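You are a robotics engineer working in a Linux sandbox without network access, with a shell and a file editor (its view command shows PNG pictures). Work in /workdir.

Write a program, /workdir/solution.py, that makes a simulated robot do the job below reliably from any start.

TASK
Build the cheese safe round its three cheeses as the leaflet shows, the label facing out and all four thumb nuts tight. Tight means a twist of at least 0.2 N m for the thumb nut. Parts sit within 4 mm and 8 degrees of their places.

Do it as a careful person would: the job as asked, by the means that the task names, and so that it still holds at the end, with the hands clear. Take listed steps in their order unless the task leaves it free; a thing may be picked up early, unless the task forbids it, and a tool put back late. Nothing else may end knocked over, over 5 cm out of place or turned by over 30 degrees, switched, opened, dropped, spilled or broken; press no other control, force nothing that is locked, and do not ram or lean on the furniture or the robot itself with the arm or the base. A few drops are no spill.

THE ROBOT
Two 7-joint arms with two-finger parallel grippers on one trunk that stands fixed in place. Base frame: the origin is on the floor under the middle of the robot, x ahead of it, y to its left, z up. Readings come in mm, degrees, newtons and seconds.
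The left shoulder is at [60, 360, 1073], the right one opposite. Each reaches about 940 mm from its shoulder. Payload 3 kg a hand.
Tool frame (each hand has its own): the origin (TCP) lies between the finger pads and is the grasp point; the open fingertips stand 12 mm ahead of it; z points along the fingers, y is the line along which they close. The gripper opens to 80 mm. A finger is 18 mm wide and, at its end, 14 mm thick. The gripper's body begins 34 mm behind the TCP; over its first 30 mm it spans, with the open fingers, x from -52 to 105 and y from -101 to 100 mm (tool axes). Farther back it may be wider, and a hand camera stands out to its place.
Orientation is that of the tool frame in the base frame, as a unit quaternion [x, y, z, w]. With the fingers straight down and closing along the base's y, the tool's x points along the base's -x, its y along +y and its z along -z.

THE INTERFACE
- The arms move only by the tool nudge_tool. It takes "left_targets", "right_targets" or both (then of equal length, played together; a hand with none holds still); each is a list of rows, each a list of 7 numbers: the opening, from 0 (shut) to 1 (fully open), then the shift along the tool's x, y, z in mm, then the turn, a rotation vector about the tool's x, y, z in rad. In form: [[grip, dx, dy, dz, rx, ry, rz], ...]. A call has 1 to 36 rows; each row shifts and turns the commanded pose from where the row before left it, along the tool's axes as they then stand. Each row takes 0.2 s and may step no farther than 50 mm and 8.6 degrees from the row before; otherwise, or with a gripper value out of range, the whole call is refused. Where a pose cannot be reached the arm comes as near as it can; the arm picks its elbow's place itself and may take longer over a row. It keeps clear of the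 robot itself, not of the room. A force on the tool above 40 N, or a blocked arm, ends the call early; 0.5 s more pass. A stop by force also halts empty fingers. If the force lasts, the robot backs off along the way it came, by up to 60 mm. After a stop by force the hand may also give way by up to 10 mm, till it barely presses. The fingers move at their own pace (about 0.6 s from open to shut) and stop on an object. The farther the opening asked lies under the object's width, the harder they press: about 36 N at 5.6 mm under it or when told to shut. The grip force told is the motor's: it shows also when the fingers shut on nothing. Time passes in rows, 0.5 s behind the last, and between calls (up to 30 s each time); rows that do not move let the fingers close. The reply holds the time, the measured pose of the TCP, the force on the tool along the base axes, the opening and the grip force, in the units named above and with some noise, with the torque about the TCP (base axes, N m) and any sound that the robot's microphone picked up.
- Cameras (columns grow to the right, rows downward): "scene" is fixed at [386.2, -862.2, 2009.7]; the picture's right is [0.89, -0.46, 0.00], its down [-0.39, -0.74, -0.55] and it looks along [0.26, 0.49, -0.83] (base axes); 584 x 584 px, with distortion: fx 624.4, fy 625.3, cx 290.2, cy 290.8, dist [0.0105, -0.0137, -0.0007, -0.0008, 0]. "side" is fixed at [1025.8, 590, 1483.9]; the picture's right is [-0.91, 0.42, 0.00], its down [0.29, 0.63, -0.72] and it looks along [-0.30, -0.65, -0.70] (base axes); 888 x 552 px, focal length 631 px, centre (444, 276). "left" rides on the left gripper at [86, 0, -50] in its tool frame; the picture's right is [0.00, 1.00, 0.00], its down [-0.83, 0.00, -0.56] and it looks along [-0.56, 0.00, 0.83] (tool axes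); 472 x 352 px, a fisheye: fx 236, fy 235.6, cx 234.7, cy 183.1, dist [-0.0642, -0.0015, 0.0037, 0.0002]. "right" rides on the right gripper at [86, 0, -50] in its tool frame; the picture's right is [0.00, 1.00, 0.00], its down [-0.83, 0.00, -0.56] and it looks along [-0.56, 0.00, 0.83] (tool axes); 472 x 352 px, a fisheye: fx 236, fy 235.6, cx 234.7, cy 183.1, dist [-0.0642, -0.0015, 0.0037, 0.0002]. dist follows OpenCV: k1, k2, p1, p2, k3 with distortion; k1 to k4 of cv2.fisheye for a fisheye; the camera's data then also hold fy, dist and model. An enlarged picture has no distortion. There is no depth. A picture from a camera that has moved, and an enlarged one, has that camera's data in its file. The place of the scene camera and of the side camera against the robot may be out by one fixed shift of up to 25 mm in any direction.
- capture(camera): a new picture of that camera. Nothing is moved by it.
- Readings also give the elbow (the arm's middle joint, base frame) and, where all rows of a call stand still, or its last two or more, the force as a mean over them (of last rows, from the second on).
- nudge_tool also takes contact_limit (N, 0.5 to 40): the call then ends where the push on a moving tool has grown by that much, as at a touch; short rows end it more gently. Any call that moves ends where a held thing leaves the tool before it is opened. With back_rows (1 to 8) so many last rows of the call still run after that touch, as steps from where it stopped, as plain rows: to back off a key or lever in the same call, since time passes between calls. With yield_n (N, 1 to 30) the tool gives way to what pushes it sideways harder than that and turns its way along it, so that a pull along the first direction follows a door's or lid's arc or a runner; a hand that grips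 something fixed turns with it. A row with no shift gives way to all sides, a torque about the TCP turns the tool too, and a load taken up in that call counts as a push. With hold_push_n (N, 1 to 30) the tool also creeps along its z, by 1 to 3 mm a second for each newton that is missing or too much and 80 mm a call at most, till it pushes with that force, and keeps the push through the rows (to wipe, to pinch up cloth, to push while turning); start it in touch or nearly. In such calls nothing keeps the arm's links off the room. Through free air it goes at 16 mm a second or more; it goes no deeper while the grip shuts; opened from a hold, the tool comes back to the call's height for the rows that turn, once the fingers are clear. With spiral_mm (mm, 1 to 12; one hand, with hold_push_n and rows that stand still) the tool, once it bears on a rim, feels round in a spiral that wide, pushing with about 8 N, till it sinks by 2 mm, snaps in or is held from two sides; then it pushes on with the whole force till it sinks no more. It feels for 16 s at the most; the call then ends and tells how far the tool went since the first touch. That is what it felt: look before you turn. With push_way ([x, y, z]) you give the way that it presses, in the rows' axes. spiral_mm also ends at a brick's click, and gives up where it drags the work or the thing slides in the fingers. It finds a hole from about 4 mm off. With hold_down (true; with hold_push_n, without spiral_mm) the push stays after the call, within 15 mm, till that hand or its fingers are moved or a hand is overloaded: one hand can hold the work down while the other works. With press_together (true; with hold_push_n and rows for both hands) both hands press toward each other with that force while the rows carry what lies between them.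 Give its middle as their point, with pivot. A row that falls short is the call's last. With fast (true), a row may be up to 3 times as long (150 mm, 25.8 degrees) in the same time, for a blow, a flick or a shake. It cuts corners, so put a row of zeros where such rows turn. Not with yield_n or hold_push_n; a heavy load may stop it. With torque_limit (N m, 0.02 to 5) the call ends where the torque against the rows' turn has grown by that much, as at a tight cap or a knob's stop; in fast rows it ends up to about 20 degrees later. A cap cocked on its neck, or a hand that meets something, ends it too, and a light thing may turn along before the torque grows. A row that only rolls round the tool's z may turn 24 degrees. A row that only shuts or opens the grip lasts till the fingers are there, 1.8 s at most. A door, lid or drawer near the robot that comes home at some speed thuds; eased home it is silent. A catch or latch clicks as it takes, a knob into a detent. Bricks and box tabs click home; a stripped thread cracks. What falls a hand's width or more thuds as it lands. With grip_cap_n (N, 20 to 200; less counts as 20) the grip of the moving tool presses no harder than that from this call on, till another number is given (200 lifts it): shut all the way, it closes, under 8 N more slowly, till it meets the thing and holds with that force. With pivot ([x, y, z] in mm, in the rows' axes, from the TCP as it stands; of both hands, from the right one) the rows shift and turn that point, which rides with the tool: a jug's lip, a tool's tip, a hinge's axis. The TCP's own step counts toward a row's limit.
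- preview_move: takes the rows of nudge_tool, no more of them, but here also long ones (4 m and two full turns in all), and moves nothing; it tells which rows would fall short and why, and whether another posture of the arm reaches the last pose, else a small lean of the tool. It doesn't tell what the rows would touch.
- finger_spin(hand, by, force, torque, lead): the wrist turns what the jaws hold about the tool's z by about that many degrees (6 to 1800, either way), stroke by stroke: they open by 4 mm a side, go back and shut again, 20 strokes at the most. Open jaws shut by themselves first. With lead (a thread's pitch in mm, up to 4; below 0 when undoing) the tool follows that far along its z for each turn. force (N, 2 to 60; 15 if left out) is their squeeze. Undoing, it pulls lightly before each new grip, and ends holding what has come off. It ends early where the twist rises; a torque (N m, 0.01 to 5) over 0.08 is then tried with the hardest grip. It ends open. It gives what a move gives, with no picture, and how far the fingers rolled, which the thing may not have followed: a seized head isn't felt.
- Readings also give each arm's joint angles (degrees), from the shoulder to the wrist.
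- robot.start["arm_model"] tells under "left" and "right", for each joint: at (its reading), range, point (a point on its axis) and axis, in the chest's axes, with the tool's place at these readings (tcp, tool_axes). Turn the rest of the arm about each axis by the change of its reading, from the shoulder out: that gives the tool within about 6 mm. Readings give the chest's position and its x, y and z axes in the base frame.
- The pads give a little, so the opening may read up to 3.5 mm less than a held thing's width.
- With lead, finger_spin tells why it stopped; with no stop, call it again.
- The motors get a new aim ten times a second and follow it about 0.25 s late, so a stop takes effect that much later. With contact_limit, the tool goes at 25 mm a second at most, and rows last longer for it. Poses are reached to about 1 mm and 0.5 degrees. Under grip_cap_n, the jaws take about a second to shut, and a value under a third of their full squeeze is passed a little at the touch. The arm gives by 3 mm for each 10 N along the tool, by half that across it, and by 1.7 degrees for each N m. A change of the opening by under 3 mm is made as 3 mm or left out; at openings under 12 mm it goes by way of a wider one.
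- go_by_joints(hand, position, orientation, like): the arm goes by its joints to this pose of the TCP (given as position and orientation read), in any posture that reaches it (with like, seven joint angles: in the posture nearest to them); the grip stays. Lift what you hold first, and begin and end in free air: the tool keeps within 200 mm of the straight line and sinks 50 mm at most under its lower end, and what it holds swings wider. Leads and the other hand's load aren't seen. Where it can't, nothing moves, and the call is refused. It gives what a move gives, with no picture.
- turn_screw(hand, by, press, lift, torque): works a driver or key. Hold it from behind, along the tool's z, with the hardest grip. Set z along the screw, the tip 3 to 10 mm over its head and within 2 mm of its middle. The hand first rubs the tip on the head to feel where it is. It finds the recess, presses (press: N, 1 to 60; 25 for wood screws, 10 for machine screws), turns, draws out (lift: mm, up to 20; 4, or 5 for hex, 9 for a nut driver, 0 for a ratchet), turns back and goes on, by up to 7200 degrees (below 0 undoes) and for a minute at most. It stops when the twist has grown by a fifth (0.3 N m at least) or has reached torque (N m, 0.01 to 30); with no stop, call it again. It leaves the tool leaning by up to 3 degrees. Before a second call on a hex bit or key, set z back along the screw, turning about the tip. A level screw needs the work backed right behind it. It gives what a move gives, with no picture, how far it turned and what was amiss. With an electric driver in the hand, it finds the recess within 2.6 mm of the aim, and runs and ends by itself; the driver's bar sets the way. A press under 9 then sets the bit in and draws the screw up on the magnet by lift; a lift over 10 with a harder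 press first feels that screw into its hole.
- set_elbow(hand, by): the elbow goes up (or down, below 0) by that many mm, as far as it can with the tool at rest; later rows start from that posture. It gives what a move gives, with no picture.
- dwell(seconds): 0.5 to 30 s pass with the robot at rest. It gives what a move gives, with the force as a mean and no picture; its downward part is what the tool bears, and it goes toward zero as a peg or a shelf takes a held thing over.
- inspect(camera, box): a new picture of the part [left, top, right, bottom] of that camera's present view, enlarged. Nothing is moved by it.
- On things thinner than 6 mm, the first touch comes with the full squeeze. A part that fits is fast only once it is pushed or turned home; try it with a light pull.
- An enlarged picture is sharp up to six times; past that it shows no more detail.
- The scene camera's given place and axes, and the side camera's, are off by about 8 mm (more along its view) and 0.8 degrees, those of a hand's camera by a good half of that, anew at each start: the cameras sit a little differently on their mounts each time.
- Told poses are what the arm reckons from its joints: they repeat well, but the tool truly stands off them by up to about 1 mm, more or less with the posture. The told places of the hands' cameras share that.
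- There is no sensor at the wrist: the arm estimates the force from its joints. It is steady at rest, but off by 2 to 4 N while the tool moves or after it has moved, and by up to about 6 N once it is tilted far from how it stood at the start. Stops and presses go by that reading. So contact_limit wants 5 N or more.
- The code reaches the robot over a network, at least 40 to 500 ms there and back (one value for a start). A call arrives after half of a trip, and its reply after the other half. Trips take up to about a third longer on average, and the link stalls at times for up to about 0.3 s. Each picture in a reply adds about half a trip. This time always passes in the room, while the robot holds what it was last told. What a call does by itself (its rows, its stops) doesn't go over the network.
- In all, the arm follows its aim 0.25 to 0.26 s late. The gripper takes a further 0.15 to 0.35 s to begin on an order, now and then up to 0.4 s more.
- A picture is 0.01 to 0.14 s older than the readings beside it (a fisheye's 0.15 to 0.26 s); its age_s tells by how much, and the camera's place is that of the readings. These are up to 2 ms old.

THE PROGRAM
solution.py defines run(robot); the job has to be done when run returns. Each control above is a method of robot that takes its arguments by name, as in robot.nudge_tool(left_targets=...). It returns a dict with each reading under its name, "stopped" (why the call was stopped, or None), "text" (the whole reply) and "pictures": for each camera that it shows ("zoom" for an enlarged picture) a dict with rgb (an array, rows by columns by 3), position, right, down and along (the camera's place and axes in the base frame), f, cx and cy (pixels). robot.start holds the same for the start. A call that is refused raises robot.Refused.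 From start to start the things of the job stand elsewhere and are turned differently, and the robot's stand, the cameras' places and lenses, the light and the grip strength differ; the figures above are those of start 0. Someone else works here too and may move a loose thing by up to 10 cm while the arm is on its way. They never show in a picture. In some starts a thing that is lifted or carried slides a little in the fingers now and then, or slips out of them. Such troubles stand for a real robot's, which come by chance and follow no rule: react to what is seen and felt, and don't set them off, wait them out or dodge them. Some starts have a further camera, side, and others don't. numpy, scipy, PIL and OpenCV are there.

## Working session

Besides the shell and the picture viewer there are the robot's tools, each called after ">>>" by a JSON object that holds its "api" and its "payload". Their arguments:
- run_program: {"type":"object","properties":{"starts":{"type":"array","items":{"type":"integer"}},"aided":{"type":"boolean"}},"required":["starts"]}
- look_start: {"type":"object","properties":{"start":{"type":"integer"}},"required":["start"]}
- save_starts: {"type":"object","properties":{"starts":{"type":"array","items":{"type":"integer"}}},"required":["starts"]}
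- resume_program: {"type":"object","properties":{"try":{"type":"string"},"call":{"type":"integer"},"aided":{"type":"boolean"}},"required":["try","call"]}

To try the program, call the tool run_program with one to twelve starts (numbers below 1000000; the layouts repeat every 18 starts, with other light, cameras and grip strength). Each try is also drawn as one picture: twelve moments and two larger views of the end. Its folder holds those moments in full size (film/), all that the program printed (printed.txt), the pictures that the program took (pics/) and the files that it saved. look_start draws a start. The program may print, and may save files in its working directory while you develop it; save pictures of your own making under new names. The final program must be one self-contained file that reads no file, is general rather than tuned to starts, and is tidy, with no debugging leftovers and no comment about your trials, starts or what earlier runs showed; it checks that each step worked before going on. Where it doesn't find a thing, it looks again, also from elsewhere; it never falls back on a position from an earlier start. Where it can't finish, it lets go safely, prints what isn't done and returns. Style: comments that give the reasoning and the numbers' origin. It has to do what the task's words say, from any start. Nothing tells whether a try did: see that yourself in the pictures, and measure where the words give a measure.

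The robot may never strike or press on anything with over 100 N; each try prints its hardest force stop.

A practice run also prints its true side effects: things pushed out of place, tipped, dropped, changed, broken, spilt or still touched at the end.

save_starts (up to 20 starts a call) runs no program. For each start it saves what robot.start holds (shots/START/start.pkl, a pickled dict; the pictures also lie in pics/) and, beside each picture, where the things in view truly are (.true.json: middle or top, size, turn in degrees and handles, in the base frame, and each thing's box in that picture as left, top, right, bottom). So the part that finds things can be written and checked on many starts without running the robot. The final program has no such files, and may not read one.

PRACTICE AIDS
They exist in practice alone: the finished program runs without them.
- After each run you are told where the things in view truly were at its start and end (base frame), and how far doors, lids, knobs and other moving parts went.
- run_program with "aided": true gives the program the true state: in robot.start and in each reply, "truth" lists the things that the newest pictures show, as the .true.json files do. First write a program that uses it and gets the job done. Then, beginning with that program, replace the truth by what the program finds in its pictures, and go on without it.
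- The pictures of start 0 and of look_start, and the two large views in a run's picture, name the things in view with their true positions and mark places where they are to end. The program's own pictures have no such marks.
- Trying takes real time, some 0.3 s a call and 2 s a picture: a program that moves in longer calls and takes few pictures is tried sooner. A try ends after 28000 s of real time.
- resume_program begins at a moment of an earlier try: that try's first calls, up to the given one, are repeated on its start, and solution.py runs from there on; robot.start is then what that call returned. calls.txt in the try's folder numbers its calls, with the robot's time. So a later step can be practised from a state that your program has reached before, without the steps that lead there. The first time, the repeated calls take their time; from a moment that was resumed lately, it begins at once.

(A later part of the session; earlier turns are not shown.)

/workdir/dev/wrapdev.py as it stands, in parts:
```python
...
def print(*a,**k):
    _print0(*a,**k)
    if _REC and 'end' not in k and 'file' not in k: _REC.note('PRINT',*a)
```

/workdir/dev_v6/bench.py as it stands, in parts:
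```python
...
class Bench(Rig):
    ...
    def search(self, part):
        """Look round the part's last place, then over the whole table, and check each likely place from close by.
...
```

```bash
cd /workdir; for s in 54 35; do grep -n "above 40\|over 40\|40 N\|force on" runs/021_start$s/log.txt | cut -c1-260 | head; done; dev/lg 021_start54 14 15 190 | head -100
```

```text
113:[106 203] stopped nudge_tool stopped in row 1 (right hand): the force on the tool passed its limit at 40 N (the readings are from after the
148:[138 270] stopped nudge_tool stopped in row 28 (right hand): the force on the tool changed by as much as was asked; the commanded pose now 
152:[141 274] stopped nudge_tool stopped in row 4 (right hand): the force on the tool changed by as much as was asked; the commanded pose now l
155:[143 279] stopped nudge_tool stopped in row 4 (right hand): the force on the tool changed by as much as was asked; the commanded pose now l
158:[145 284] stopped nudge_tool stopped in row 4 (right hand): the force on the tool changed by as much as was asked; the commanded pose now l
161:[147 289] stopped nudge_tool stopped in row 4 (right hand): the force on the tool changed by as much as was asked; the commanded pose now l
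164:[149 295] stopped nudge_tool stopped in row 5 (right hand): the force on the tool changed by as much as was asked; the commanded pose now l
167:[151 300] stopped nudge_tool stopped in row 5 (right hand): the force on the tool changed by as much as was asked; the commanded pose now l
188:[174 373] stopped nudge_tool stopped in row 9 (right hand): the force on the tool changed by as much as was asked; the commanded pose now l
232:[217 453] stopped nudge_tool stopped in row 8 (right hand): the force on the tool changed by as much as was asked; the commanded pose now l
221:[215 436] stopped nudge_tool stopped in row 8 (right hand): the force on the tool changed by as much as was asked; the commanded pose now l
256:[249 502] stopped nudge_tool stopped in row 7 (right hand): the force on the tool changed by as much as was asked; the commanded pose now l
291:[284 565] stopped nudge_tool stopped in row 7 (right hand): the force on the tool changed by as much as was asked; the commanded pose now l
379:[383 759] stopped nudge_tool stopped in row 5 (right hand): the force on the tool changed by as much as was asked; the commanded pose now l
386:[389 786] stopped nudge_tool stopped in row 15 (right hand): the force on the tool changed by as much as was asked; the commanded pose now 
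434:[443 904] stopped nudge_tool stopped in row 5 (right hand): the force on the tool changed by as much as was asked; the commanded pose now l
475:[487 1019] stopped nudge_tool stopped in row 14 (right hand): the force on the tool changed by as much as was asked; the commanded pose now 
604:[635 1335] stopped nudge_tool stopped in row 13 (right hand): the force on the tool changed by as much as was asked; the commanded pose now 
606:[636 1336] stopped nudge_tool stopped in row 6 (right hand): the force on the tool passed its limit at 40 N (the readings are from after the
628:[665 1421] stopped nudge_tool stopped in row 16 (right hand): the force on the tool changed by as much as was asked; the commanded pose now 
[374 759] ===== 14 short panel
[376 764] play l9 [799.5 171.5 900.5 188.51 -35.02 -0.08] w19.5 g0.0 F[ 1.6 -1.2 -0.5] r13 [ 630.4 -539.7 1020. 179.77 -0.11 0.11] w19.5 g0.0 F[ 1.4 1. -1.7] 
[377 764] fit short panel sup 0.88 d [ 4.44 -1.25 -0.01 0. -0.05 -0.83] at [882.34 183.37 747.97 7.97 0.05]
[378 765] play l1 [813.1 173.8 886.7 187.93 -35.02 -0.02] w19.5 g0.1 F[ 0.6 -0.9 1.2] 
[379 767] play l7 [830. 175.9 863.9 188.02 -35.02 -0.12] w19.5 g0.2 F[ 0.8 -1. 0.5] CL7 
[380 769] play l1 [830.2 176.9 864.2 188.02 -35.02 -0.12] w6.2 g29.7 F[ 2.8 -1.5 0.3] 
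[381 771] play l8 [830.5 176.4 896. 188.02 -35.02 -0.12] w6.2 g29.0 F[ 2.3 -0.8 -0.6] CL10 
[383 779] play l30 [760.3 -87.5 887.2 89.84 -35.15 0.03] w6.2 g28.6 F[ 0.6 0.6 -1.8] 
[384 781] play l7 [759.8 -87.6 866.4 89.84 -35.15 0.03] w6.2 g29.3 F[ 0.6 1.3 -0.8] CL7 
[385 784] play r9 [ 734.4 -224. 940.6 204.96 0.34 -0.07] w19.5 g0.1 F[-0.5 0.8 -1.8] 
[387 787] play r10 [ 758.9 -159.6 910.6 270. 0.16 -0.32] w19.5 g0.0 F[-1.4 -1. 0.6] 
[388 787] fit short panel sup 0.78 d [-2.93 0.46 0.15 0.11 0.34 0.06] at [ 760.05 -137.46 750.44 -90.11 0.18]
[389 789] play r1 [ 759.1 -173.8 891.5 270. -0.24 0.41] w19.5 g0.1 F[-0.7 1.5 0.6] 
[390 791] play r7 [ 760. -173.7 865.4 269.84 -0.08 0.41] w19.5 g0.0 F[-0.7 1. 1.2] CL7 
[391 793] play r1 [ 759.9 -173.9 865.4 270. -0.32 -0.16] w6.2 g29.2 F[-2.2 1. 1.1] 
[392 794] play l1 [760.3 -87.3 866.2 90. -35.08 0. ] w19.5 g0.0 F[ 1.1 1.1 -1.5] 
[393 796] play l3 [759.9 -62. 903.6 89.91 -35.05 -0.03] w19.5 g0.0 F[ 0.3 0.6 -1.4] 
[395 800] play l14 [ 638.3 469.4 1020.7 180.34 -0.23 0.12] w19.5 g0.1 F[1.6 0.4 0.5] 
[396 805] play r19 [ 653.1 -311.3 1035.6 180. -0.23 0.23] w5.5 g29.2 F[-2.9 1.2 0.9] 
[397 805] fit short panel right sup 0.73 d [ 0. 0.76 -0. -0.24 -0. -0.46] at [-35.79 -0.76 115.17 -0.23 0.16 0.46]
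[397 805] endface foot 19.249999999999943 [ 0. -0. -5.5 -0. 0.2 -0. ] at [-16.11 -1.07 -5.33 -0.23 0.37 0.47]
[398 805] fit base sup 0.82 d [-0.32 -0.02 0.72 -0.17 -0.01 -0.07] at [ 689.73 -451.83 740.72 -90.08 0.17]
[399 805] fit post top sup 0.98 d [ 0.13 1.17 -0.17 -0. 0. 0.43] at [ 621.02 -356.87 884.55 -89.65 0. ]
[400 805] fit post top sup 1.00 d [-0.48 0.57 -0.08 -0.01 0.01 0.44] at [ 760.34 -357.5 884.64 -179.64 0.01]
[401 809] play r5 [ 646.3 -356.1 1002.9 180.02 -5.5 0.34] w5.5 g28.6 F[-8.1 1.2 9. ] 
[402 811] play r7 [ 646. -355.9 994.3 180.02 -5.39 0.34] w5.5 g29.2 F[-7.1 3. 6.2] CL6 
[403 811] moved 0.85
[404 815] play r11 [ 646.5 -355.7 1042.4 180.02 -5.04 0.46] w5.5 g29.0 F[-1.2 0.7 -1.3] CL12 
[405 816] play r3 [ 653.6 -310.2 1030.3 181.03 -0.34 0.23] w5.5 g28.5 F[-2.6 0.6 -0.9] 
[406 816] fit short panel right sup 0.35 d [-0.03 1.77 0.04 0.8 0.01 0.1 ] at [-35.38 -2.78 109.77 0.42 0.36 0.7 ]
[406 816] endface foot 30.199999999999903 [ 0. -0. -1.2 0. -15. 0. ] at [-14.18 -1.7 -10.53 0.32 -14.64 0.75]
[406 816] PRINT Starting the step again: the short panel doesn't sit in the fingers as it did.
[407 818] play l2 [ 638.6 469.3 1020.5 180.23 -0.23 0.12] w19.5 g0.0 F[-0.1 0.8 1. ] r2 [ 653.5 -310.2 1030.2 180.92 -0.34 0.23] w5.5 g28.8 F[-2.5 0.6 -0.8] 
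[409 823] play r16 [ 751. -271.3 870.5 240.51 -0.32 0.59] w5.5 g29.0 F[-2. 1. 2.5] 
[410 825] STOP
[410 825] play r15 [ 752.3 -271.6 870.8 240.42 -0.32 0.59] w5.5 g29.2 F[-0.9 0.3 1.2] CL7 
[411 826] play r1 [ 751. -271.1 870.3 240.83 -0.18 0.37] w13.3 g0.0 F[-2.1 0.9 1. ] 
[412 828] play r5 [ 750.9 -271.1 855.1 240.26 -0.06 -0.1 ] w13.3 g0.1 F[0.2 0.8 3.6] CL7 
[413 830] play r5 [ 760.3 -257.4 854.2 239.75 -0.11 -0.2 ] w13.3 g0.0 F[-2.6 0.4 1.5] CL7 
[414 830] fit short panel sup 0.39 d [-5.05 -4.92 0.05 -0.01 0. 4.93] at [ 768.26 -233.17 740.05 -115.07 0.01]
[414 830] PRINT Starting the step again: the short panel doesn't stand as it should.
[415 832] play l2 [ 638.6 469.3 1020.5 180.23 -0.23 0.12] w19.5 g0.1 F[ 0.1 -0.9 0.6] r2 [ 760.3 -257.5 854.4 239.75 -0.06 -0.1 ] w13.3 g0.1 F[-2.6 0.3 1.6] 
[416 836] play r17 [ 815.1 -261.4 1010.2 334.82 -0.22 -0.05] w80.0 g0.1 F[0.4 1.4 0.2] 
[418 841] play r14 [ 740.9 -280.3 1010.3 234.26 -0.1 0.31] w80.0 g0.1 F[0.2 0.3 1.4] 
[420 845] play r14 [ 734.3 -204.1 1010.7 134.61 -0.04 0.11] w80.0 g0.1 F[-0.9 0.8 1.3] 
[421 845] make_out wide short panel sup 0.73 middle [ 782.36 -204.76 801.69] yaw 66 tilt 0 up [-0. -0. 1.]
[422 849] play r3 [ 745.4 -170.6 930.9 137.08 0.06 0.15] w80.0 g0.1 F[0.7 0.6 1.8] 
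[424 854] play r14 [ 755.6 -247.7 931.5 237.13 -0.09 0.31] w80.0 g0.1 F[-1.3 1.6 0.6] 
[426 858] play r14 [ 828.5 -224. 931.4 337.16 -0.09 -0.14] w80.0 g0.0 F[-0.4 2.3 1.3] 
[427 858] make_out close short panel sup 0.72 middle [ 782.17 -204.35 801.66] yaw 66 tilt 0 up [ 0. -0. 1.]
[428 865] play r21 [ 629.7 -539.9 1019.2 180.23 -0.11 -0.11] w80.0 g0.1 F[-1.5 2.2 0.5] 
[430 870] play r10 [ 772.9 -222. 899.8 246.01 -0.1 0.06] w19.5 g0.1 F[-2.5 1.9 -0.6] 
[431 870] fit short panel sup 0.93 d [ 0.26 -0.65 0.31 0.01 0.01 0.06] at [ 781.55 -204.32 740.48 -114.24 0.01]
[432 872] play r1 [ 773.2 -222.6 880.8 245.92 -0.19 0.12] w19.5 g0.1 F[-2.9 2. 0.8] 
[433 874] play r7 [ 773.2 -223.1 855.1 245.92 -0.19 0.12] w19.5 g0.0 F[-3.5 1.5 3.3] CL7 
[434 876] play r1 [ 773.3 -223. 855.5 245.92 0.32 0.07] w6.2 g28.7 F[-2.8 2.3 2.2] 
[435 878] play r8 [ 773.3 -222.6 887.9 245.92 0.32 0.07] w6.2 g29.4 F[-1.4 0.4 -1.5] CL10 
[436 882] play r16 [ 668.6 -312. 1034.9 179.77 0. -0.11] w6.2 g28.7 F[-1.6 3.3 1.7] 
[437 882] fit short panel right sup 0.81 d [ 0. 0.02 0. -0.11 -0. 0.04] at [-21.05 -0.02 114.91 -0.11 -0.32 -0.04]
[437 882] endface foot 14.349999999999959 [-0. -0. -1.5 0. -0.32 -0. ] at [-0.4 -0.26 -1.48 -0.11 -0.64 -0.04]
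[438 882] fit base sup 0.86 d [-0.31 0.44 0.6 -0.18 -0.01 -0. ] at [ 690.17 -451.53 740.6 -90.08 0.18]
[439 882] fit post top sup 0.98 d [ 0.17 1.36 -0.08 -0. -0. 0.39] at [ 621.66 -356.6 884.52 -89.69 0. ]
[440 882] fit post top sup 1.00 d [-0.73 0.81 -0.08 -0.01 0.01 0.3 ] at [ 761.03 -357.43 884.52 -179.78 0.01]
[441 887] play r5 [ 663.3 -356.9 1004.6 179.66 -3.78 0.1 ] w6.2 g29.5 F[-0.7 0.2 -1. ] 
[442 889] play r7 [ 663.3 -356.7 996.7 179.66 -3.78 0.1 ] w6.2 g29.1 F[-0.7 1. -0.1] CL6 
[443 889] moved 0.05
[444 891] play r2 [ 663.8 -356.9 995.6 179.65 -2.75 -0.35] w6.2 g29.1 F[0.2 0.5 0. ] CL6 
[445 893] play r6 [ 667.9 -356. 991.7 179.66 -0.34 0.11] w6.2 g28.9 F[-1.8 0.9 1.1] CL6 
[446 893] moved 0.05
[447 896] play r7 [ 669.7 -356.2 983.1 179.65 0.46 0.46] w6.2 g28.6 F[-2.2 0.6 0.2] CL6 
[448 896] moved 0.10
[449 901] play r22 [ 670.9 -356.8 882.3 179.65 0.92 0.23] w6.2 g28.7 F[-0.5 0.5 -0.3] CL7 
[450 904] STOP
[450 904] play r8 [ 671.3 -356.6 876.2 179.66 0.57 0.23] w6.2 g29.1 F[-1.4 1.6 1.5] CL6 
[451 905] play r1 [ 671.4 -356.6 876.3 179.66 0.57 0.23] w19.5 g0.0 F[-1.4 1.5 1.7] 
[452 907] play r3 [ 670.9 -356.8 920.7 179.66 0.57 0.23] w19.5 g0.0 F[-1.4 2.5 1. ] 
[453 909] play r9 [ 690. -357.1 946. 119.74 0.16 -0.04] w19.5 g0.1 F[-1.4 1. 0.8] 
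[454 909] fit short panel sup 0.83 d [-1.71 -0.1 1.58 0.25 -0.05 -0.23] at [ 692.01 -356.42 762.19 179.69 0.26]
```

```bash
cd /workdir; dev/lg 021_start54 6 8 190 | head -50; grep -n "passed its limit" runs/021_start35/log.txt | cut -c1-120
```

```text
[94 181] ===== 6 ashed cheese
[95 185] play r11 [ 640.5 -269. 832.3 271.46 0.08 -0.08] w55.0 g0.0 F[-1.2 0.7 -0.1] 
[96 185] fit ashed cheese sup 0.73 d [-0.61 0.76 0.01 -0. 0. 0. ] at [ 641.82 -268.3 748.17 -88.83 0. ]
[97 187] play r1 [ 642.4 -268. 812.7 271.46 -0. 0. ] w55.0 g0.0 F[-3.6 -0.4 0.4] 
[98 190] play r11 [ 641.6 -268.6 764.7 270.89 0.08 -0.08] w55.0 g0.0 F[1.4 1.7 1.5] CL7 
[99 191] play r1 [ 641.6 -268.7 764.7 270.81 0.16 -0. ] w41.3 g10.8 F[1.4 1.7 1.5] 
[100 192] play r1 [ 641.4 -268.8 779.4 270.81 0.16 -0. ] w41.3 g10.8 F[-1.7 0.5 0.2] 
[101 197] play r17 [ 690.1 -452.7 800.7 269.84 -0. 0.16] w41.3 g10.9 F[-1.3 0.8 1.4] 
[102 197] hold ashed cheese sup 0.93 d(tool) [ 1.51 -0.33 -1.91 -0.05 0.62 0. ] at [ 1.25 -0.32 14.62 -0.05 0.45 0. ]
[103 197] fit base sup 0.97 d [-0.1 0.04 0.18 -0.02 0.03 0.1 ] at [ 690.35 -451.93 740.18 -89.99 0.04]
[104 199] play r1 [ 689.9 -450.8 784.3 269.84 -0.41 0.4 ] w41.3 g10.3 F[-1.1 0.7 0.5] 
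[105 201] play r5 [ 690.6 -450. 781.5 270.16 -0.49 0.16] w41.3 g11.0 F[-1.7 1.5 4.6] CL6 
[106 203] stopped nudge_tool stopped in row 1 (right hand): the force on the tool passed its limit at 40 N (the readings are from after the
[106 203] play r1 [ 690.2 -450.2 778.3 270.32 -0.65 0. ] w55.4 g0.1 F[-0.8 -1. 0.5] 
[107 204] play r3 [ 690. -451.2 846.1 270.16 -0.65 0. ] w55.4 g0.0 F[-1.3 2.7 2. ] 
[108 204] fit ashed cheese sup 0.76 d [-3.79 1.17 0.3 -0.01 -0.01 0. ] at [ 691.52 -448.14 765.28 -89.99 0.01]
[109 204] fit base sup 0.95 d [ 0.25 0.15 0.18 -0.02 0.06 0.04] at [ 690.5 -452.18 740.18 -89.95 0.06]
[110 208] play r8 [ 690.1 -450.7 956. 220.24 -0.34 -0.61] w55.4 g0.0 F[-2. 2.7 0.2] 
[111 208] fit ashed cheese sup 0.90 d [-2.5 1.09 0.08 -0.01 -0.01 0. ] at [ 691.59 -449.68 765.05 -89.95 0.02]
[111 208] ===== 7 washed cheese
[112 212] play r13 [ 638.3 -116.5 820. 271.46 0. 0.16] w55.4 g0.1 F[-1.5 2.2 1.2] 
[113 212] fit washed cheese sup 1.00 d [-1.05 0.1 -0.03 -0. 0.01 -0. ] at [ 638.95 -118.33 748.05 -88.83 0.01]
[114 214] play r1 [ 639.1 -115.3 800.7 271.3 0. 0.16] w55.4 g0.0 F[-1.4 0.1 0.2] 
[115 217] play r9 [ 639.4 -114.8 764.3 270.81 0. 0.16] w55.4 g0.0 F[-1.7 1.5 2.7] CL7 
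[116 218] play r1 [ 639.3 -114.8 764.4 270.81 0. 0.16] w42.9 g6.9 F[-1.7 1.5 2.8] 
[117 219] play r1 [ 638.9 -115.4 778.6 270.81 0. 0.16] w42.9 g6.9 F[-1.1 0.2 -0.4] 
[118 227] play r34 [ 691.7 -501. 801.2 270.16 -0. -0.16] w42.9 g7.3 F[-1.6 0.6 0.4] 
[119 227] hold washed cheese sup 0.94 d(tool) [-1.08 -0.18 0.16 0.03 0.68 -0. ] at [ 2.63 -0.19 16.47 0.03 0.67 -0. ]
[120 227] fit base sup 0.92 d [ 0.03 -0.28 0.21 -0.01 0.03 0.01] at [ 690.22 -452.2 740.21 -89.94 0.03]
[121 230] play r1 [ 691.1 -501.7 787.4 270.08 -0.49 0. ] w42.9 g7.5 F[-1.6 0.1 0. ] 
[122 232] play r6 [ 690.3 -501.3 781.5 270.08 -0.49 0. ] w42.9 g6.9 F[-1.2 0.8 3. ] CL6 
[123 233] play r1 [ 690.1 -501.4 780.6 270.08 -0.49 0. ] w56.9 g0.1 F[-0.8 1.6 1.7] 
[124 235] play r3 [ 690.6 -502.1 837.7 270.16 -0.65 -0.16] w56.9 g0.1 F[-0.3 2.2 1.4] 
[125 235] fit washed cheese sup 0.94 d [ 0.03 0.21 -0.17 -0. 0.01 0. ] at [ 690.49 -504.23 764.84 -89.94 0.01]
606:[636 1336] stopped nudge_tool stopped in row 6 (right hand): the force on the tool passed its limit at 40 N (the rea
630:[666 1422] stopped nudge_tool stopped in row 3 (right hand): the force on the tool passed its limit at 40 N (the rea
```

```bash
cd /workdir; dev/lg 021_start55 1 2 190 | head -70
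```

```text
[20 24] ===== 1 clear the roof out of the way
[21 50] play r6 [ 851. -362.4 836.4 282.91 0.18 0.14] w29.4 g0.0 F[ 1.9 -1.3 -0.3] l10 [ 640.1 470.1 1020.4 179.77 -0. 0.34] w80.0 g0.1 F[0.9 0.9 0.2] 
[22 50] fit roof sup 0.97 d [-0.4 -0.14 -0.12 0. -0.08 -0. ] at [ 850.85 -362.28 739.96 -77.27 0.08]
[23 51] play r2 [ 851.1 -361.9 791.1 282.91 0.18 0.14] w29.4 g0.2 F[0.7 1.4 0.3] 
[24 53] play r6 [ 850.9 -362. 766.7 282.91 0.18 0.14] w29.4 g0.1 F[-0.5 0.7 0.3] CL7 
[25 55] play r1 [ 850.9 -362. 766.8 282.43 0.18 0.14] w0.0 g15.3 F[ 0.1 -0.3 0.7] 
[26 56] play r1 [ 850.9 -362. 766.8 282.43 0.18 0.14] w29.0 g0.0 F[ 0.1 -0.3 0.7] 
[27 57] play r2 [ 850.7 -361.8 837.5 282.43 0.18 0.14] w29.0 g0.1 F[ 2.1 1.6 -1.3] 
[27 57] PRINT Starting the step again: the fingers stopped at 0 mm, not on the roof.
[28 58] play l2 [ 640.2 469.8 1020.3 179.66 0.11 0.23] w80.0 g0.1 F[0.4 1.6 0.1] r2 [ 850.7 -361.8 837.2 282.43 0.18 0.14] w29.0 g0.0 F[ 2. 1.6 -1.5] 
[29 64] play r24 [ 851.4 -362.3 837.4 102.66 0.07 -0.09] w29.0 g0.1 F[ 1.4 -0.4 -1.8] 
[30 64] fit roof sup 0.33 d [-1.47 1.75 0.21 0. -0.07 -0.05] at [ 852.23 -360.47 740.17 -77.32 0.07]
[30 64] fit roof sup 0.36 d [ 8.81 1.74 0.23 0. -0.08 -0.04] at [ 854.49 -370.49 740.19 -77.31 0.08]
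[30 64] PRINT Starting the step again: the roof isn't where it was.
[31 66] play l2 [ 640.2 469.9 1020.3 179.66 0.11 0.23] w80.0 g0.1 F[-0.4 2.1 0. ] r2 [ 851.4 -362.3 837.5 102.82 -0.02 -0.16] w29.0 g0.2 F[ 1.3 -0.3 -1.9] 
[32 67] play r5 [ 822.8 -321. 1010.5 125.08 0.15 0.21] w80.0 g0.1 F[ 0.8 0.1 -0.7] 
[34 71] play r14 [ 815.3 -397.6 1010.4 224.67 0.23 -0.34] w80.0 g0.1 F[ 1.9 1. -0.1] 
[36 75] play r14 [ 828.8 -389.3 1009.7 325.2 0.08 0.14] w80.0 g0.1 F[ 0.5 1.2 -0.6] 
[37 75] make_out wide roof sup 0.89 middle [ 867.9 -431.89 757.26] yaw 103 tilt 0 up [-0. -0. 1.]
[38 82] play r4 [ 838.4 -456.2 894.8 320.12 -0.11 -0.04] w80.0 g0.1 F[ 0. 0.7 -1.1] 
[40 85] play r14 [ 830.2 -464. 895.5 219.52 0.19 0.18] w80.0 g0.1 F[ 2.2 -1.1 0. ] 
[42 89] play r14 [ 843. -388.2 895.7 119.9 0.21 -0.14] w80.0 g0.0 F[ 0.1 0.9 -1.2] 
[43 89] make_out close roof sup 0.91 middle [ 868.24 -431.34 757.17] yaw 103 tilt 0 up [-0. -0. 1.]
[44 98] play r23 [ 856.9 -433.5 836.6 282.7 0.23 9.45] w31.3 g0.0 F[1.4 2.3 0.6] 
[45 98] fit roof sup 1.00 d [-0.19 -0.35 -0.21 0.05 -0.05 -0.09] at [ 867.88 -431.26 739.96 -77.41 0.07]
[46 100] play r2 [ 863.9 -432.2 791.4 282.69 0.16 8.79] w31.3 g0.2 F[-0.2 1.2 -1.2] 
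[47 102] play r6 [ 867.8 -431.7 766.3 282.69 0.07 8.72] w31.3 g0.1 F[1.8 0.4 1.5] CL7 
[48 103] play r1 [ 867.4 -431.9 766.4 282.71 -0.09 8.74] w18.7 g20.5 F[ 3.6 -0.6 -0.8] 
[49 104] play r1 [ 867.3 -431.4 780.8 282.71 -0.09 8.74] w16.0 g21.0 F[ 2.6 1.4 -2.1] 
[50 105] play r1 [ 867.3 -431.5 795.7 282.64 -0.22 9.08] w16.0 g21.4 F[ 2.5 0.1 -5. ] 
[51 111] play r23 [ 679.1 -689.4 785.1 180.23 -0.34 -0.23] w16.0 g21.3 F[ 1.7 0.9 -2.7] 
[52 111] hold roof sup 0.97 d(tool) [-0.09 -0.05 1.14 -0.11 0.1 0.18] at [-0.51 -0. 27.67 -0.11 0.26 0.18]
[53 112] play r1 [ 679.4 -689.8 772.6 179.89 -0.46 -0. ] w16.0 g21.5 F[ 0.4 1.4 -3.5] 
[54 114] play r4 [ 679.3 -689.7 767.6 179.89 -0.34 -0. ] w16.0 g20.9 F[-0.6 1.4 1.9] CL7 
[55 115] play r1 [ 679.4 -689.8 766.6 180.34 -0.34 0. ] w31.1 g0.1 F[ 0. -0.9 1.4] 
[56 116] play r3 [ 679.3 -689.3 836.8 180.34 -0.46 0. ] w31.1 g0.0 F[ 2.2 0.5 -0.8] 
[57 116] fit roof sup 0.93 d [-0.05 -0.15 0.06 0.02 -0.04 0.07] at [ 680.05 -689.85 740.06 -179.93 0.04]
```

```bash
cd /workdir; dev/lg 021_start35 15 16 170 | awk -F'[][ ]' '$2>=625 && $2<=675' | head -70
```

```text
[625 1289] play r14 [ 714.1 -256.5 1049.4 336.35 -0.09 -0.14] w79.8 g0.1 F[ 0.4 -0.1 -1.3] 
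[626 1289] make_out wide labelled panel sup 0.97 middle [ 718.85 -237.35 758.25] yaw 93 tilt 83 up [-0. 0.99 0.12]
[627 1292] play r3 [ 764.4 -257.7 994.9 335.65 0.18 0.27] w79.8 g0.1 F[ 2.1 -0.4 -1.5] 
[629 1297] play r17 [ 691.2 -278.4 1035. 235.54 -0.05 -0.1 ] w79.8 g0.1 F[ 1. 0.9 -1.9] 
[631 1301] play r16 [ 682.6 -202.7 1014.5 135.48 0.06 0.15] w79.8 g0.0 F[ 0.8 0. -1.4] 
[632 1301] make_out close labelled panel sup 0.85 middle [ 718.77 -237.04 757.87] yaw 93 tilt 84 up [0. 0.99 0.11]
[633 1329] play r12 [ 667.5 -239.7 803.4 182.64 -0.11 0.12] w79.8 g0.1 F[ 1.3 0.6 -1.1] 
[634 1331] play r8 [ 667.7 -239.7 776.1 182.64 -0.11 0.12] w79.8 g0.0 F[ 1.2 0.1 -0.4] CL7 
[635 1335] STOP
[635 1335] play r19 [ 667.8 -239.6 768.2 182.64 -0.11 0.12] w79.8 g0.0 F[ 1.7 0.5 -1.3] CL7 
[636 1336] stopped nudge_tool stopped in row 6 (right hand): the force on the tool passed its limit at 40 N (the readings are from after the
[636 1336] play r12 [ 682. -215.8 768.2 172.89 -0.36 0.32] w79.8 g0.3 F[ 0.4 0.4 -1.8] {'hold_push_n': 12, 'push_way': [0.0019529629766593946, 0.0020449141505860394, 0.99
[637 1338] play r2 [ 681.4 -215.7 808. 172.89 -0.47 0.2 ] w79.8 g0.1 F[ 0.7 0.9 -1.8] 
[638 1339] play l2 [ 639.2 470.1 1018.5 180.23 -0.11 0.34] w19.4 g0.3 F[-0.3 -0.9 0.4] r2 [ 681.5 -215.6 808.2 172.89 -0.24 0.21] w79.8 g0.2 F[ 0.8 0.9 -1.6] 
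[639 1342] play r14 [ 647. -410.2 1009.9 116.4 0.24 -0.39] w79.8 g0.1 F[ 2.3 -0.2 -1.2] 
[641 1346] play r14 [ 630.2 -483.5 1009.7 215.89 0.22 -0.07] w79.8 g0.0 F[ 2. 1.1 -1.7] 
[643 1350] play r14 [ 705.9 -488.9 1009.1 316.31 0.04 -0.11] w79.8 g0.1 F[ 1.7 -0.1 -2.2] 
[644 1350] make_out wide base sup 0.75 middle [ 671.24 -454.68 823.19] yaw -92 tilt 0 up [ 0. -0. 1.]
[645 1355] play r3 [ 707.5 -489.3 953. 316.21 0.15 -0.06] w79.8 g0.0 F[ 1.1 -0.4 -0.5] 
[647 1359] play r14 [ 630.4 -483.5 953.6 216.25 -0.22 0.07] w79.8 g0.1 F[ 1.3 0.5 -2. ] 
[649 1363] play r14 [ 649.3 -410.4 953.3 115.99 -0.1 -0.06] w79.8 g0.1 F[-0.6 0.8 -1. ] 
[650 1363] make_out close base sup 0.74 middle [ 670.64 -454.75 823.38] yaw -92 tilt 0 up [0. 0. 1.]
[651 1368] play r7 [ 695.7 -187.2 1010.9 136.82 0.08 -0.21] w79.8 g0.1 F[ 0.6 0.2 -1.3] 
[653 1372] play r14 [ 705. -263.9 1011.1 236.62 -0.21 -0.15] w79.8 g0.0 F[ 1. -0.2 -0.6] 
[655 1376] play r14 [ 779.6 -242.1 1010.2 336.68 -0.07 -0.25] w79.8 g0.0 F[ 0. -0.4 -1.4] 
[656 1376] make_out wide labelled panel sup 0.95 middle [ 733.67 -222.71 756.5 ] yaw 82 tilt 85 up [-0.09 0.99 0.08]
[657 1379] play r4 [ 779.2 -242.8 895.1 336.57 -0. 0. ] w79.8 g0.1 F[ 0.6 -0.3 -2.4] 
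[659 1383] play r14 [ 705.9 -264.3 895. 236.46 -0.1 0.05] w79.8 g0.0 F[ 0.6 0.7 -1.4] 
[661 1387] play r14 [ 697.5 -188.1 894.4 136.42 0.17 0.19] w79.8 g0.1 F[ 1.5 -0.1 -0.5] 
[662 1387] make_out close labelled panel sup 0.82 middle [ 733.31 -222.31 756.21] yaw 83 tilt 86 up [-0.1 0.99 0.08]
[663 1414] play r17 [ 743.4 -146.2 800.4 262.94 0.09 -0.08] w79.8 g0.1 F[ 1.4 -0.3 -2.1] 
[664 1417] play r8 [ 743.3 -146. 773.5 262.87 0.09 -0.08] w79.8 g0.0 F[ 0.7 -0.8 -1.9] CL7 
[665 1421] STOP
[665 1421] play r19 [ 744. -145.6 761.4 262.87 0.09 -0.08] w79.8 g0.0 F[ 1.1 -0.9 -0.7] CL7 
[666 1422] stopped nudge_tool stopped in row 3 (right hand): the force on the tool passed its limit at 40 N (the readings are from after the
[666 1422] play r9 [ 748.2 -142.8 761.4 262.87 0.16 0.01] w79.8 g0.0 F[ 0.7 -0.6 -1.3] {'hold_push_n': 12, 'push_way': [-0.001498883331917721, -0.001323014354306042, 0.99
[667 1423] play r2 [ 748. -144.1 800.8 262.87 0.09 -0.08] w79.8 g0.1 F[ 1. 0. -2.4] 
[668 1424] play l2 [ 639.2 470.2 1018.5 180.23 -0.11 0.34] w19.4 g0.0 F[ 1. -0.2 -1. ] r2 [ 748.3 -143.9 801.1 262.87 0.09 -0.08] w79.8 g0.1 F[ 0.8 0.2 -1.9] 
[669 1428] play r14 [ 706.9 -489.4 1010. 316.1 -0.21 -0.09] w79.8 g0.1 F[ 1.2 0.6 -1.2] 
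[671 1432] play r14 [ 629.7 -484.6 1010. 216.11 -0.22 0.07] w79.8 g0.0 F[ 1.4 1.6 -1.5] 
[673 1436] play r14 [ 648.9 -409.7 1010.1 116.09 -0.18 0.29] w79.8 g0.0 F[ 0.8 0.3 -3.2] 
[674 1436] make_out wide base sup 0.78 middle [ 670.94 -455.06 823.28] yaw -92 tilt 0 up [-0. -0. 1.]
[675 1441] play r3 [ 648.9 -409.6 952.5 116.24 -0.13 -0.22] w79.8 g0.1 F[ 2.2 0.2 -1. ] 
```

```bash
cd /workdir; dev/lg 021_start58 11 12 190 | grep -v "^.[0-9 ]*. play [lr][0-9]* .* w80" | head -70
```

```text
[164 303] ===== 11 post 4
[165 307] play l15 [594.5 253.8 907.8 73.01 -0.12 0.23] w39.4 g0.0 F[ 0.6 -0.6 1.7] r13 [ 630.3 -540.1 1020.1 180.11 0.23 -0.11] w39.0 g0.1 F[-0.3 -0.3 0.7] 
[166 307] fit post sup 0.99 d [-0.2 -1.14 -0.13 0.02 0.03 -0.21] at [594.02 253.04 739.68 -17.23 0.04]
[167 309] play l1 [594. 252.5 887. 73.01 0.34 -0.11] w39.4 g0.1 F[-2.3 -1.8 2. ] 
[168 311] play l7 [594.5 253.1 861.7 72.75 -0.16 -0.02] w39.4 g0.1 F[-0.8 -0.8 1.1] CL7 
[169 312] play l1 [594.5 253.1 861.8 72.75 -0.07 -0.09] w26.1 g23.2 F[-0.9 -0.8 1.3] 
[170 313] play l2 [594.3 252.6 885.6 72.75 -0.16 -0.02] w26.1 g22.8 F[ 0.1 -1.6 0.4] 
[172 316] play l10 [649.7 150.2 882.1 119.74 -0. 0. ] w25.9 g22.8 F[-1.5 -1.1 0.2] 
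[173 316] hold post sup 0.95 d(tool) [-0.31 0.01 -0.43 0.14 0.11 -0.33] at [ -0.12 -0.28 121.69 0.27 0.05 89.68]
[174 317] play l1 [649.4 150.6 866.9 119.74 -0.34 -0.33] w25.9 g23.0 F[-1.4 0.2 0.2] 
[175 319] play l4 [649.9 150.4 861.8 119.74 -0.28 -0.43] w25.9 g22.6 F[-0.3 -0.6 1.1] CL7 
[176 320] play l1 [649.9 150.4 860.5 119.74 0.1 0.06] w39.0 g0.1 F[-0.9 0. 2.3] 
[177 321] play l2 [649.1 150.5 906.3 119.74 0.06 -0.1 ] w39.0 g0.1 F[0.2 0.1 0.5] 
[178 321] fit post sup 0.97 d [0.16 0.39 0.01 0. 0.05 0.51] at [649.94 150.42 740.01 30.51 0.05]
[179 324] play l9 [ 640.1 470.8 1019.1 180.11 -0.11 0.34] w39.0 g0.1 F[ 0.4 -1.4 0.5] 
[180 328] play r17 [649.4 150.7 905.9 300.92 0.01 -0.26] w39.0 g0.1 F[-0.8 -0.6 0.7] 
[181 328] fit post sup 0.99 d [-0. 0.68 0.14 -0.02 0.01 -0.54] at [649.59 151. 740.15 29.96 0.02]
[182 329] play r1 [650. 150.3 887.8 299.74 0.14 0.21] w39.0 g0.1 F[ 0.2 -0.4 1.1] 
[183 331] play r7 [649.4 151.2 862.3 299.74 0.2 0.12] w39.0 g0.1 F[0.8 0.5 1.8] CL7 
[184 333] play r1 [649.4 151.1 862.3 299.74 0.2 0.12] w25.9 g22.9 F[0.9 0.4 1.9] 
[185 334] play r2 [649.7 151.2 886.1 299.74 0.2 0.12] w25.9 g22.7 F[-0.1 -0.1 -1. ] 
[186 341] stopped nudge_tool stopped in row 33 (right hand): the held thing left the tool; the commanded pose is now the measured one
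[186 341] play r33 [ 806.8 -230.8 1055.4 178.62 0.34 0. ] w0.0 g18.8 F[ 1.1 0.1 -0.5] thud
[186 341] PRINT Starting the step again: stopped in row 33 (right hand): the held thing left the tool; the commanded pose is now the measured one.
[187 342] play l2 [ 640.2 470.4 1019.2 180. -0.11 0.34] w39.0 g0.1 F[ 0.8 -0.6 0.8] r2 [ 806.9 -230.6 1055.4 178.62 0.34 0. ] w0.0 g18.0 F[ 1.1 0.2 -0.4] 
[188 344] play r1 [ 806.9 -230.6 1055.4 178.62 0.34 0. ] w39.0 g0.1 F[ 1.1 0.2 -0.5] 
[189 346] play r10 [ 806.7 -230.5 1099.9 178.62 0.34 0. ] w39.0 g0.0 F[ 0.1 -1.2 -0.3] CL12 
[195 356] make_out wide post sup 0.85 middle [ 925.61 -257. 752.81] yaw 56 tilt 90 up [ 0. 1. -0.]
[201 372] make_out close post sup 0.88 middle [ 925.81 -256.36 752.69] yaw 56 tilt 90 up [ 0. 1. -0.]
[205 384] play r34 [ 849.8 -205.4 789.6 325.99 45.01 0.38] w38.6 g0.1 F[0.4 0.2 0.2] 
[206 384] fit post sup 0.99 d [-0.38 -0.41 -0.98 0.02 -0.01 0. ] at [ 870.68 -220.11 752.31 56.33 90.05]
[208 386] play r3 [ 854.9 -209.2 797.3 326.33 35.29 -0.03] w38.6 g0.0 F[ 0.4 -0.3 0.7] 
[209 386] fit post sup 0.96 d [ 0.29 -0.08 -0.16 -0. 0.01 0. ] at [ 870.71 -219.79 752.22 56.34 90.04]
[210 387] play r1 [ 862.8 -215.2 781.4 326.43 34.67 -0.12] w38.6 g0.1 F[-0.2 0.6 0.7] 
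[211 390] play r8 [ 878.8 -224.9 756.4 326.43 34.67 -0.12] w38.6 g0.0 F[ 0.1 -0.3 1.5] CL7 
[212 391] play r1 [ 878.8 -224.9 756.6 326.17 34.67 0.34] w25.9 g22.9 F[ 0.7 -0.3 1.6] 
[213 392] play r2 [ 878.1 -225. 780.4 326.02 34.52 0.47] w25.9 g22.6 F[ 0.8 -0.4 -0.7] 
[227 402] play r34 [ 797.4 -235.7 880.9 120.1 -55.66 0.14] w25.9 g22.7 F[1.2 0.9 0.1] 
[228 402] hold post sup 0.97 d(tool) [-0.02 0.27 0.3 0.03 0.07 0.02] at [96.57 0.28 72.36 43.19 43.16 82.33]
[229 403] play r1 [ 797. -236.1 864.8 119.94 -55.56 -0.17] w25.9 g22.5 F[ 1. -0.6 0.6] 
[230 405] play r4 [ 798. -236. 861.1 119.47 -55.4 -0.65] w25.9 g22.8 F[ 1.2 -0.3 3.5] CL7 
[231 406] play r1 [ 797.9 -236. 859.9 119.47 -55.4 -0.65] w39.0 g0.0 F[ 0.7 -0.1 1.7] 
[232 407] play r3 [ 777.4 -200.4 888.4 119.47 -55.4 -0.65] w39.0 g0.0 F[ 1.9 0. -0.5] 
[234 411] play r12 [ 629.3 -539.2 1021.2 179.89 0.34 0. ] w39.0 g0.1 F[ 2.3 -0.2 0.3] 
[241 423] make_out wide post sup 0.82 middle [ 800.61 -239.79 804.81] yaw 30 tilt 0 up [ 0. -0. 1.]
[247 438] make_out close post sup 0.95 middle [ 800.03 -239.52 804.78] yaw 30 tilt 0 up [-0. -0. 1.]
[248 451] play r22 [ 799.8 -239. 905.2 300.41 0.1 0.06] w39.2 g0.0 F[0.7 1. 0.5] 
[249 451] fit post sup 0.99 d [-0.1 0.69 -0.42 0.05 0.05 -0.48] at [ 799.62 -239.01 739.36 29.71 0.07]
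[250 453] play r1 [ 800.2 -238.9 887.2 299.9 0.1 0.06] w39.2 g0.0 F[0.4 0.3 1.7] 
[251 455] play r7 [ 799.9 -238.4 860.4 299.9 0.02 -0.26] w39.2 g0.1 F[ 0.4 -1.2 0.2] CL7 
[252 456] play r1 [ 799.8 -238.3 860.3 299.43 0.02 -0.26] w25.9 g22.7 F[ 0. -0.9 0.4] 
[253 457] play r2 [ 800. -238.4 884.3 299.33 0.02 -0.26] w25.9 g22.5 F[ 1. -0.7 -0.9] 
[254 461] play r17 [ 807. -231. 1053.4 178.74 0.35 -0.34] w25.9 g23.4 F[-0.2 0.5 -0.5] 
[255 461] hold post sup 0.94 d(tool) [-0.41 0.24 -0.43 0.06 -0.18 0.09] at [ -0.29 0.12 120.52 0.23 -0.14 -89.92]
[256 465] play r13 [ 606.4 -350.3 1039.9 178.28 0.34 0.12] w25.9 g24.0 F[ 1.3 1. -0.5] 
[257 465] fit base sup 0.83 d [-1.2 -0.45 -0.07 -0.1 0.03 0.12] at [ 673.09 -446.18 739.93 -91.54 0.11]
[258 466] play r2 [ 605.9 -349. 1030.4 178.28 0.34 0.12] w25.9 g23.2 F[1.4 0.2 0.4] 
[259 468] play r8 [ 606.2 -350.2 1019.4 178.74 0.23 -0.23] w25.9 g22.9 F[ 1.2 -0.1 1.3] CL6 
[260 475] play r28 [ 605.5 -349. 887.3 178.74 0.23 -0.23] w25.9 g23.4 F[0.7 0.3 0.8] CL7 
[261 478] play r11 [ 606. -349.1 874.5 178.74 0.23 -0.23] w25.9 g23.4 F[0.6 1.5 2.9] CL6 
[262 479] play r1 [ 606.1 -349.1 873.4 178.74 0.23 -0.23] w39.0 g0.0 F[0.6 1.2 1.3] 
[263 480] play r3 [ 605.7 -349.2 918.4 178.74 0.23 -0.23] w39.0 g0.2 F[ 0. -0.1 -0.3] 
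[264 480] fit post sup 0.96 d [-0.49 0.5 -0.72 0.17 -0.04 0.17] at [ 606.18 -348.87 753.21 -91.37 0.18]
```

```bash
cd /workdir; cat dev/pics.py; python3 dev/pics.py 021_start58 /tmp/a.png 3 1.0 197 199 201 206 209 228; ls runs/021_start58/pics | wc -l
```

```text
# pics.py RUN out cols scale i j k ...   (call numbers as in log.txt)
import sys; exec(open('/workdir/dev/load.py').read())
R=load_record('/workdir/runs/'+sys.argv[1]); ims=[]
for i in map(int,sys.argv[5:]):
    for c,p in decoded(R[i][2])['pictures'].items():
        im=cv2.resize(p['rgb'],None,fx=float(sys.argv[4]),fy=float(sys.argv[4]),interpolation=cv2.INTER_AREA); cv2.putText(im,str(i),(3,14),0,.5,(255,255,0),1); ims.append(im)
sheet(ims,sys.argv[2],int(sys.argv[3]))
406
```

View /tmp/a.png

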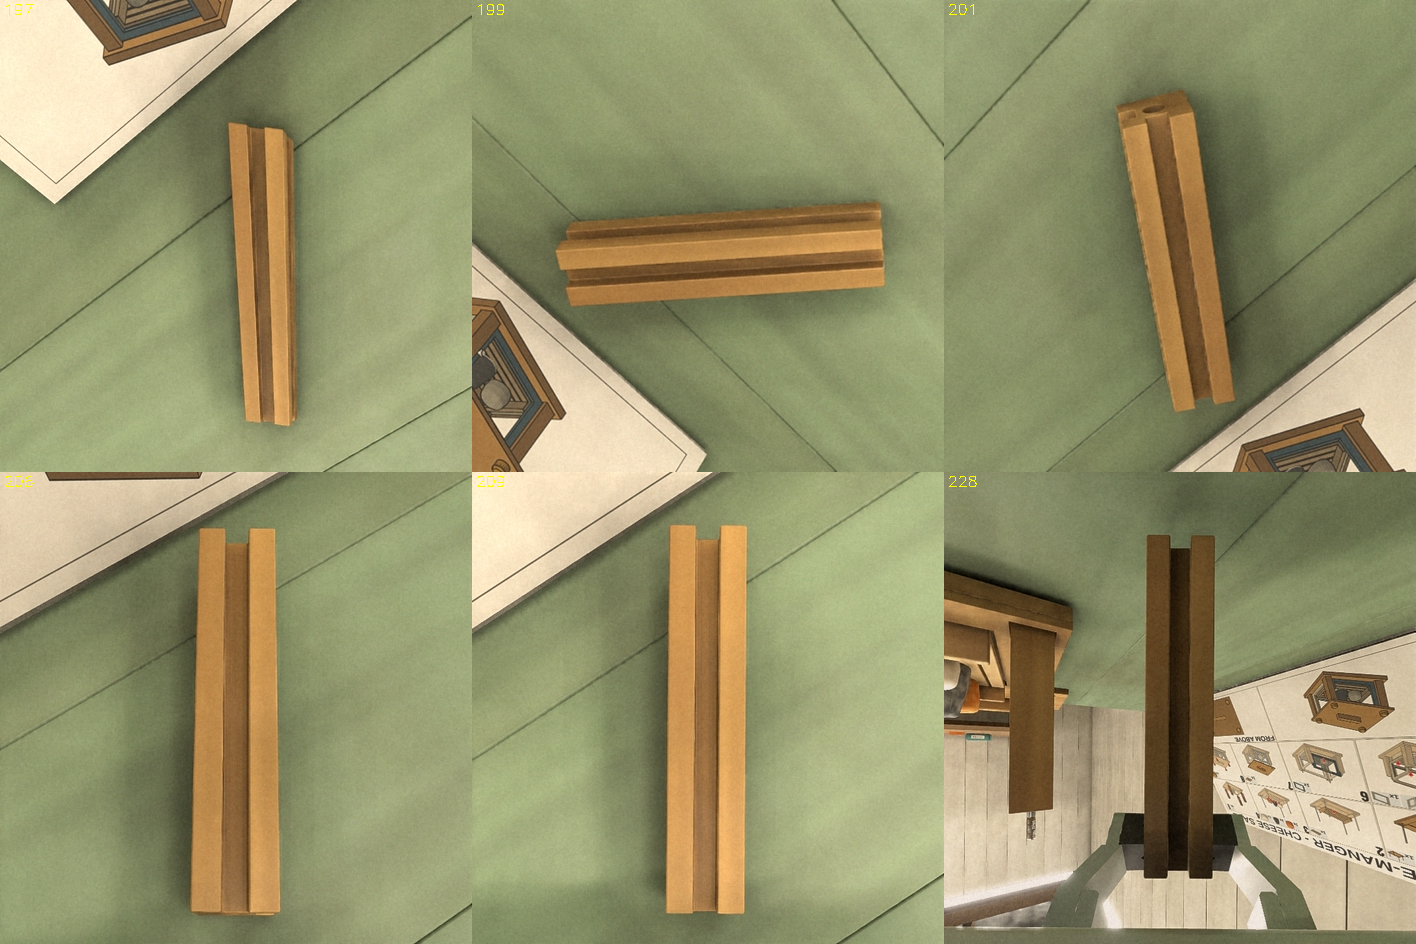

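```bash
cd /workdir; cat > /tmp/pf.py <<'E'
import re,glob,numpy as np
for f in sorted(glob.glob('/workdir/runs/0[12][0-9]_start*/log.txt')):
    L=[l for l in open(f) if l.startswith('[')]
    last=None;prev=None;inj=False;seen=False
    for i,l in enumerate(L):
        if 'INJECT' in l: inj=True
        if '=====' in l: inj=False
        if 'Starting the step again' in l and ('left the' in l):
            for j in range(i-1,max(i-6,0),-1):
                if ' play ' in L[j]: last=L[j]; break
            for k in range(j-1,max(j-6,0),-1):
                if ' play ' in L[k]: prev=L[k]; break
            seen=False
        m=re.search(r'make_out close post sup (\S+) middle \[([^\]]*)\] yaw (\S+) tilt (\d+)',l)
        if m and last and not seen and float(m[1])>.62:
            seen=True
            g=lambda s:np.array(re.search(r'play \w+ \[([^\]]*)\]',s)[1].split(),float)
            p,q=g(last),g(prev); mid=np.array(m[2].split(),float)
            if int(m[4])<45: print(f.split('/')[3],'inj' if inj else '   ','h %.0f'%(p[2]-862),'stands, moved %.0f'%np.linalg.norm(mid[:2]-p[:2])); continue
            a=np.radians(float(m[3])-90); ax=np.array([np.cos(a),np.sin(a)]); d=mid[:2]-p[:2]
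            v=p[:2]-q[:2]; v/=np.linalg.norm(v)+1e-9
            if d@ax<0: ax=-ax
            print(f.split('/')[3],'inj' if inj else '   ','h %.0f'%(p[2]-862),'LIES along %.0f across %.0f'%(d@ax,abs(np.cross(ax,d))),'v.axis %.2f'%(v@ax),'z %.0f'%mid[2],l[:10],p[:2])
E
python3 /tmp/pf.py 2>&1 | grep -v Warn
```

```text
  print(f.split('/')[3],'inj' if inj else '   ','h %.0f'%(p[2]-862),'LIES along %.0f across %.0f'%(d@ax,abs(np.cross(ax,d))),'v.axis %.2f'%(v@ax),'z %.0f'%mid[2],l[:10],p[:2])
016_start18     h 24 stands, moved 54
016_start18     h 22 stands, moved 1
016_start18     h 28 stands, moved 26
016_start20     h 97 stands, moved 10
017_start29     h 21 LIES along 34 across 34 v.axis 0.96 z 752 [201 329]  [658.6 265.8]
017_start31     h 21 stands, moved 19
017_start32 inj h 24 stands, moved 21
017_start32 inj h 180 LIES along 82 across 41 v.axis 0.36 z 753 [273 435]  [ 754.2 -275.3]
017_start32 inj h 24 stands, moved 36
017_start32 inj h 22 stands, moved 64
017_start32 inj h 193 LIES along 92 across 71 v.axis 0.23 z 757 [459 763]  [ 609.5 -362.4]
017_start32 inj h -83 LIES along 36 across 31 v.axis -0.53 z 753 [507 851]  [ 727.4 -256.2]
017_start32 inj h 23 stands, moved 0
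017_start33 inj h 65 LIES along 135 across 12 v.axis -0.59 z 753 [183 315]  [ 712.7 -315.9]
017_start33 inj h 119 stands, moved 10
017_start33 inj h 166 LIES along 97 across 117 v.axis -0.99 z 758 [340 662]  [ 766.2 -199.3]
017_start33 inj h 109 stands, moved 7
017_start34     h 23 stands, moved 4
017_start34     h 24 stands, moved 1
018_start40     h 23 stands, moved 2
018_start40     h 25 stands, moved 25
018_start41     h 23 stands, moved 1
018_start41     h 20 LIES along 8 across 27 v.axis 0.98 z 753 [268 495]  [660.9 285.1]
018_start42     h 22 stands, moved 34
018_start42     h 24 stands, moved 24
018_start45 inj h 25 stands, moved 37
018_start45 inj h 176 LIES along 97 across 22 v.axis 0.31 z 752 [397 767]  [ 782.7 -232.1]
018_start45 inj h 3 LIES along 43 across 1 v.axis -0.99 z 753 [431 813]  [ 820.4 -214.2]
018_start47 inj h 23 LIES along 51 across 3 v.axis -0.14 z 757 [191 340]  [735.1 -75. ]
018_start47 inj h 20 LIES along 55 across 3 v.axis -0.95 z 752 [217 389]  [728.8  40.2]
019_start29     h 24 stands, moved 1
019_start29     h 23 stands, moved 1
019_start29     h 19 LIES along 42 across 0 v.axis 1.00 z 752 [211 384]  [658.2 194. ]
019_start29     h 61 stands, moved 33
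019_start41     h 110 stands, moved 4
019_start42     h 99 stands, moved 4
019_start42     h 193 LIES along 121 across 26 v.axis -0.81 z 753 [196 353]  [ 772.4 -218.8]
019_start49     h 20 LIES along 40 across 54 v.axis 0.31 z 756 [175 329]  [704.2  61.2]
020_start30     h 23 stands, moved 3
020_start30     h 179 LIES along 146 across 25 v.axis -0.99 z 753 [213 464]  [ 744.1 -252.6]
020_start30     h 21 stands, moved 35
020_start30     h 90 stands, moved 10
020_start31     h 20 stands, moved 44
020_start35     h 166 stands, moved 3
020_start35     h 20 stands, moved 52
021_start34     h 23 stands, moved 0
021_start34     h 61 stands, moved 35
021_start35     h 23 stands, moved 24
021_start35     h 112 stands, moved 6
021_start53     h 61 stands, moved 2
021_start55     h 23 stands, moved 2
021_start56     h 194 LIES along 81 across 18 v.axis -0.20 z 752 [219 364]  [ 766.3 -197.2]
021_start58     h 193 LIES along 113 across 45 v.axis 0.83 z 753 [201 372]  [ 806.8 -230.8]
```

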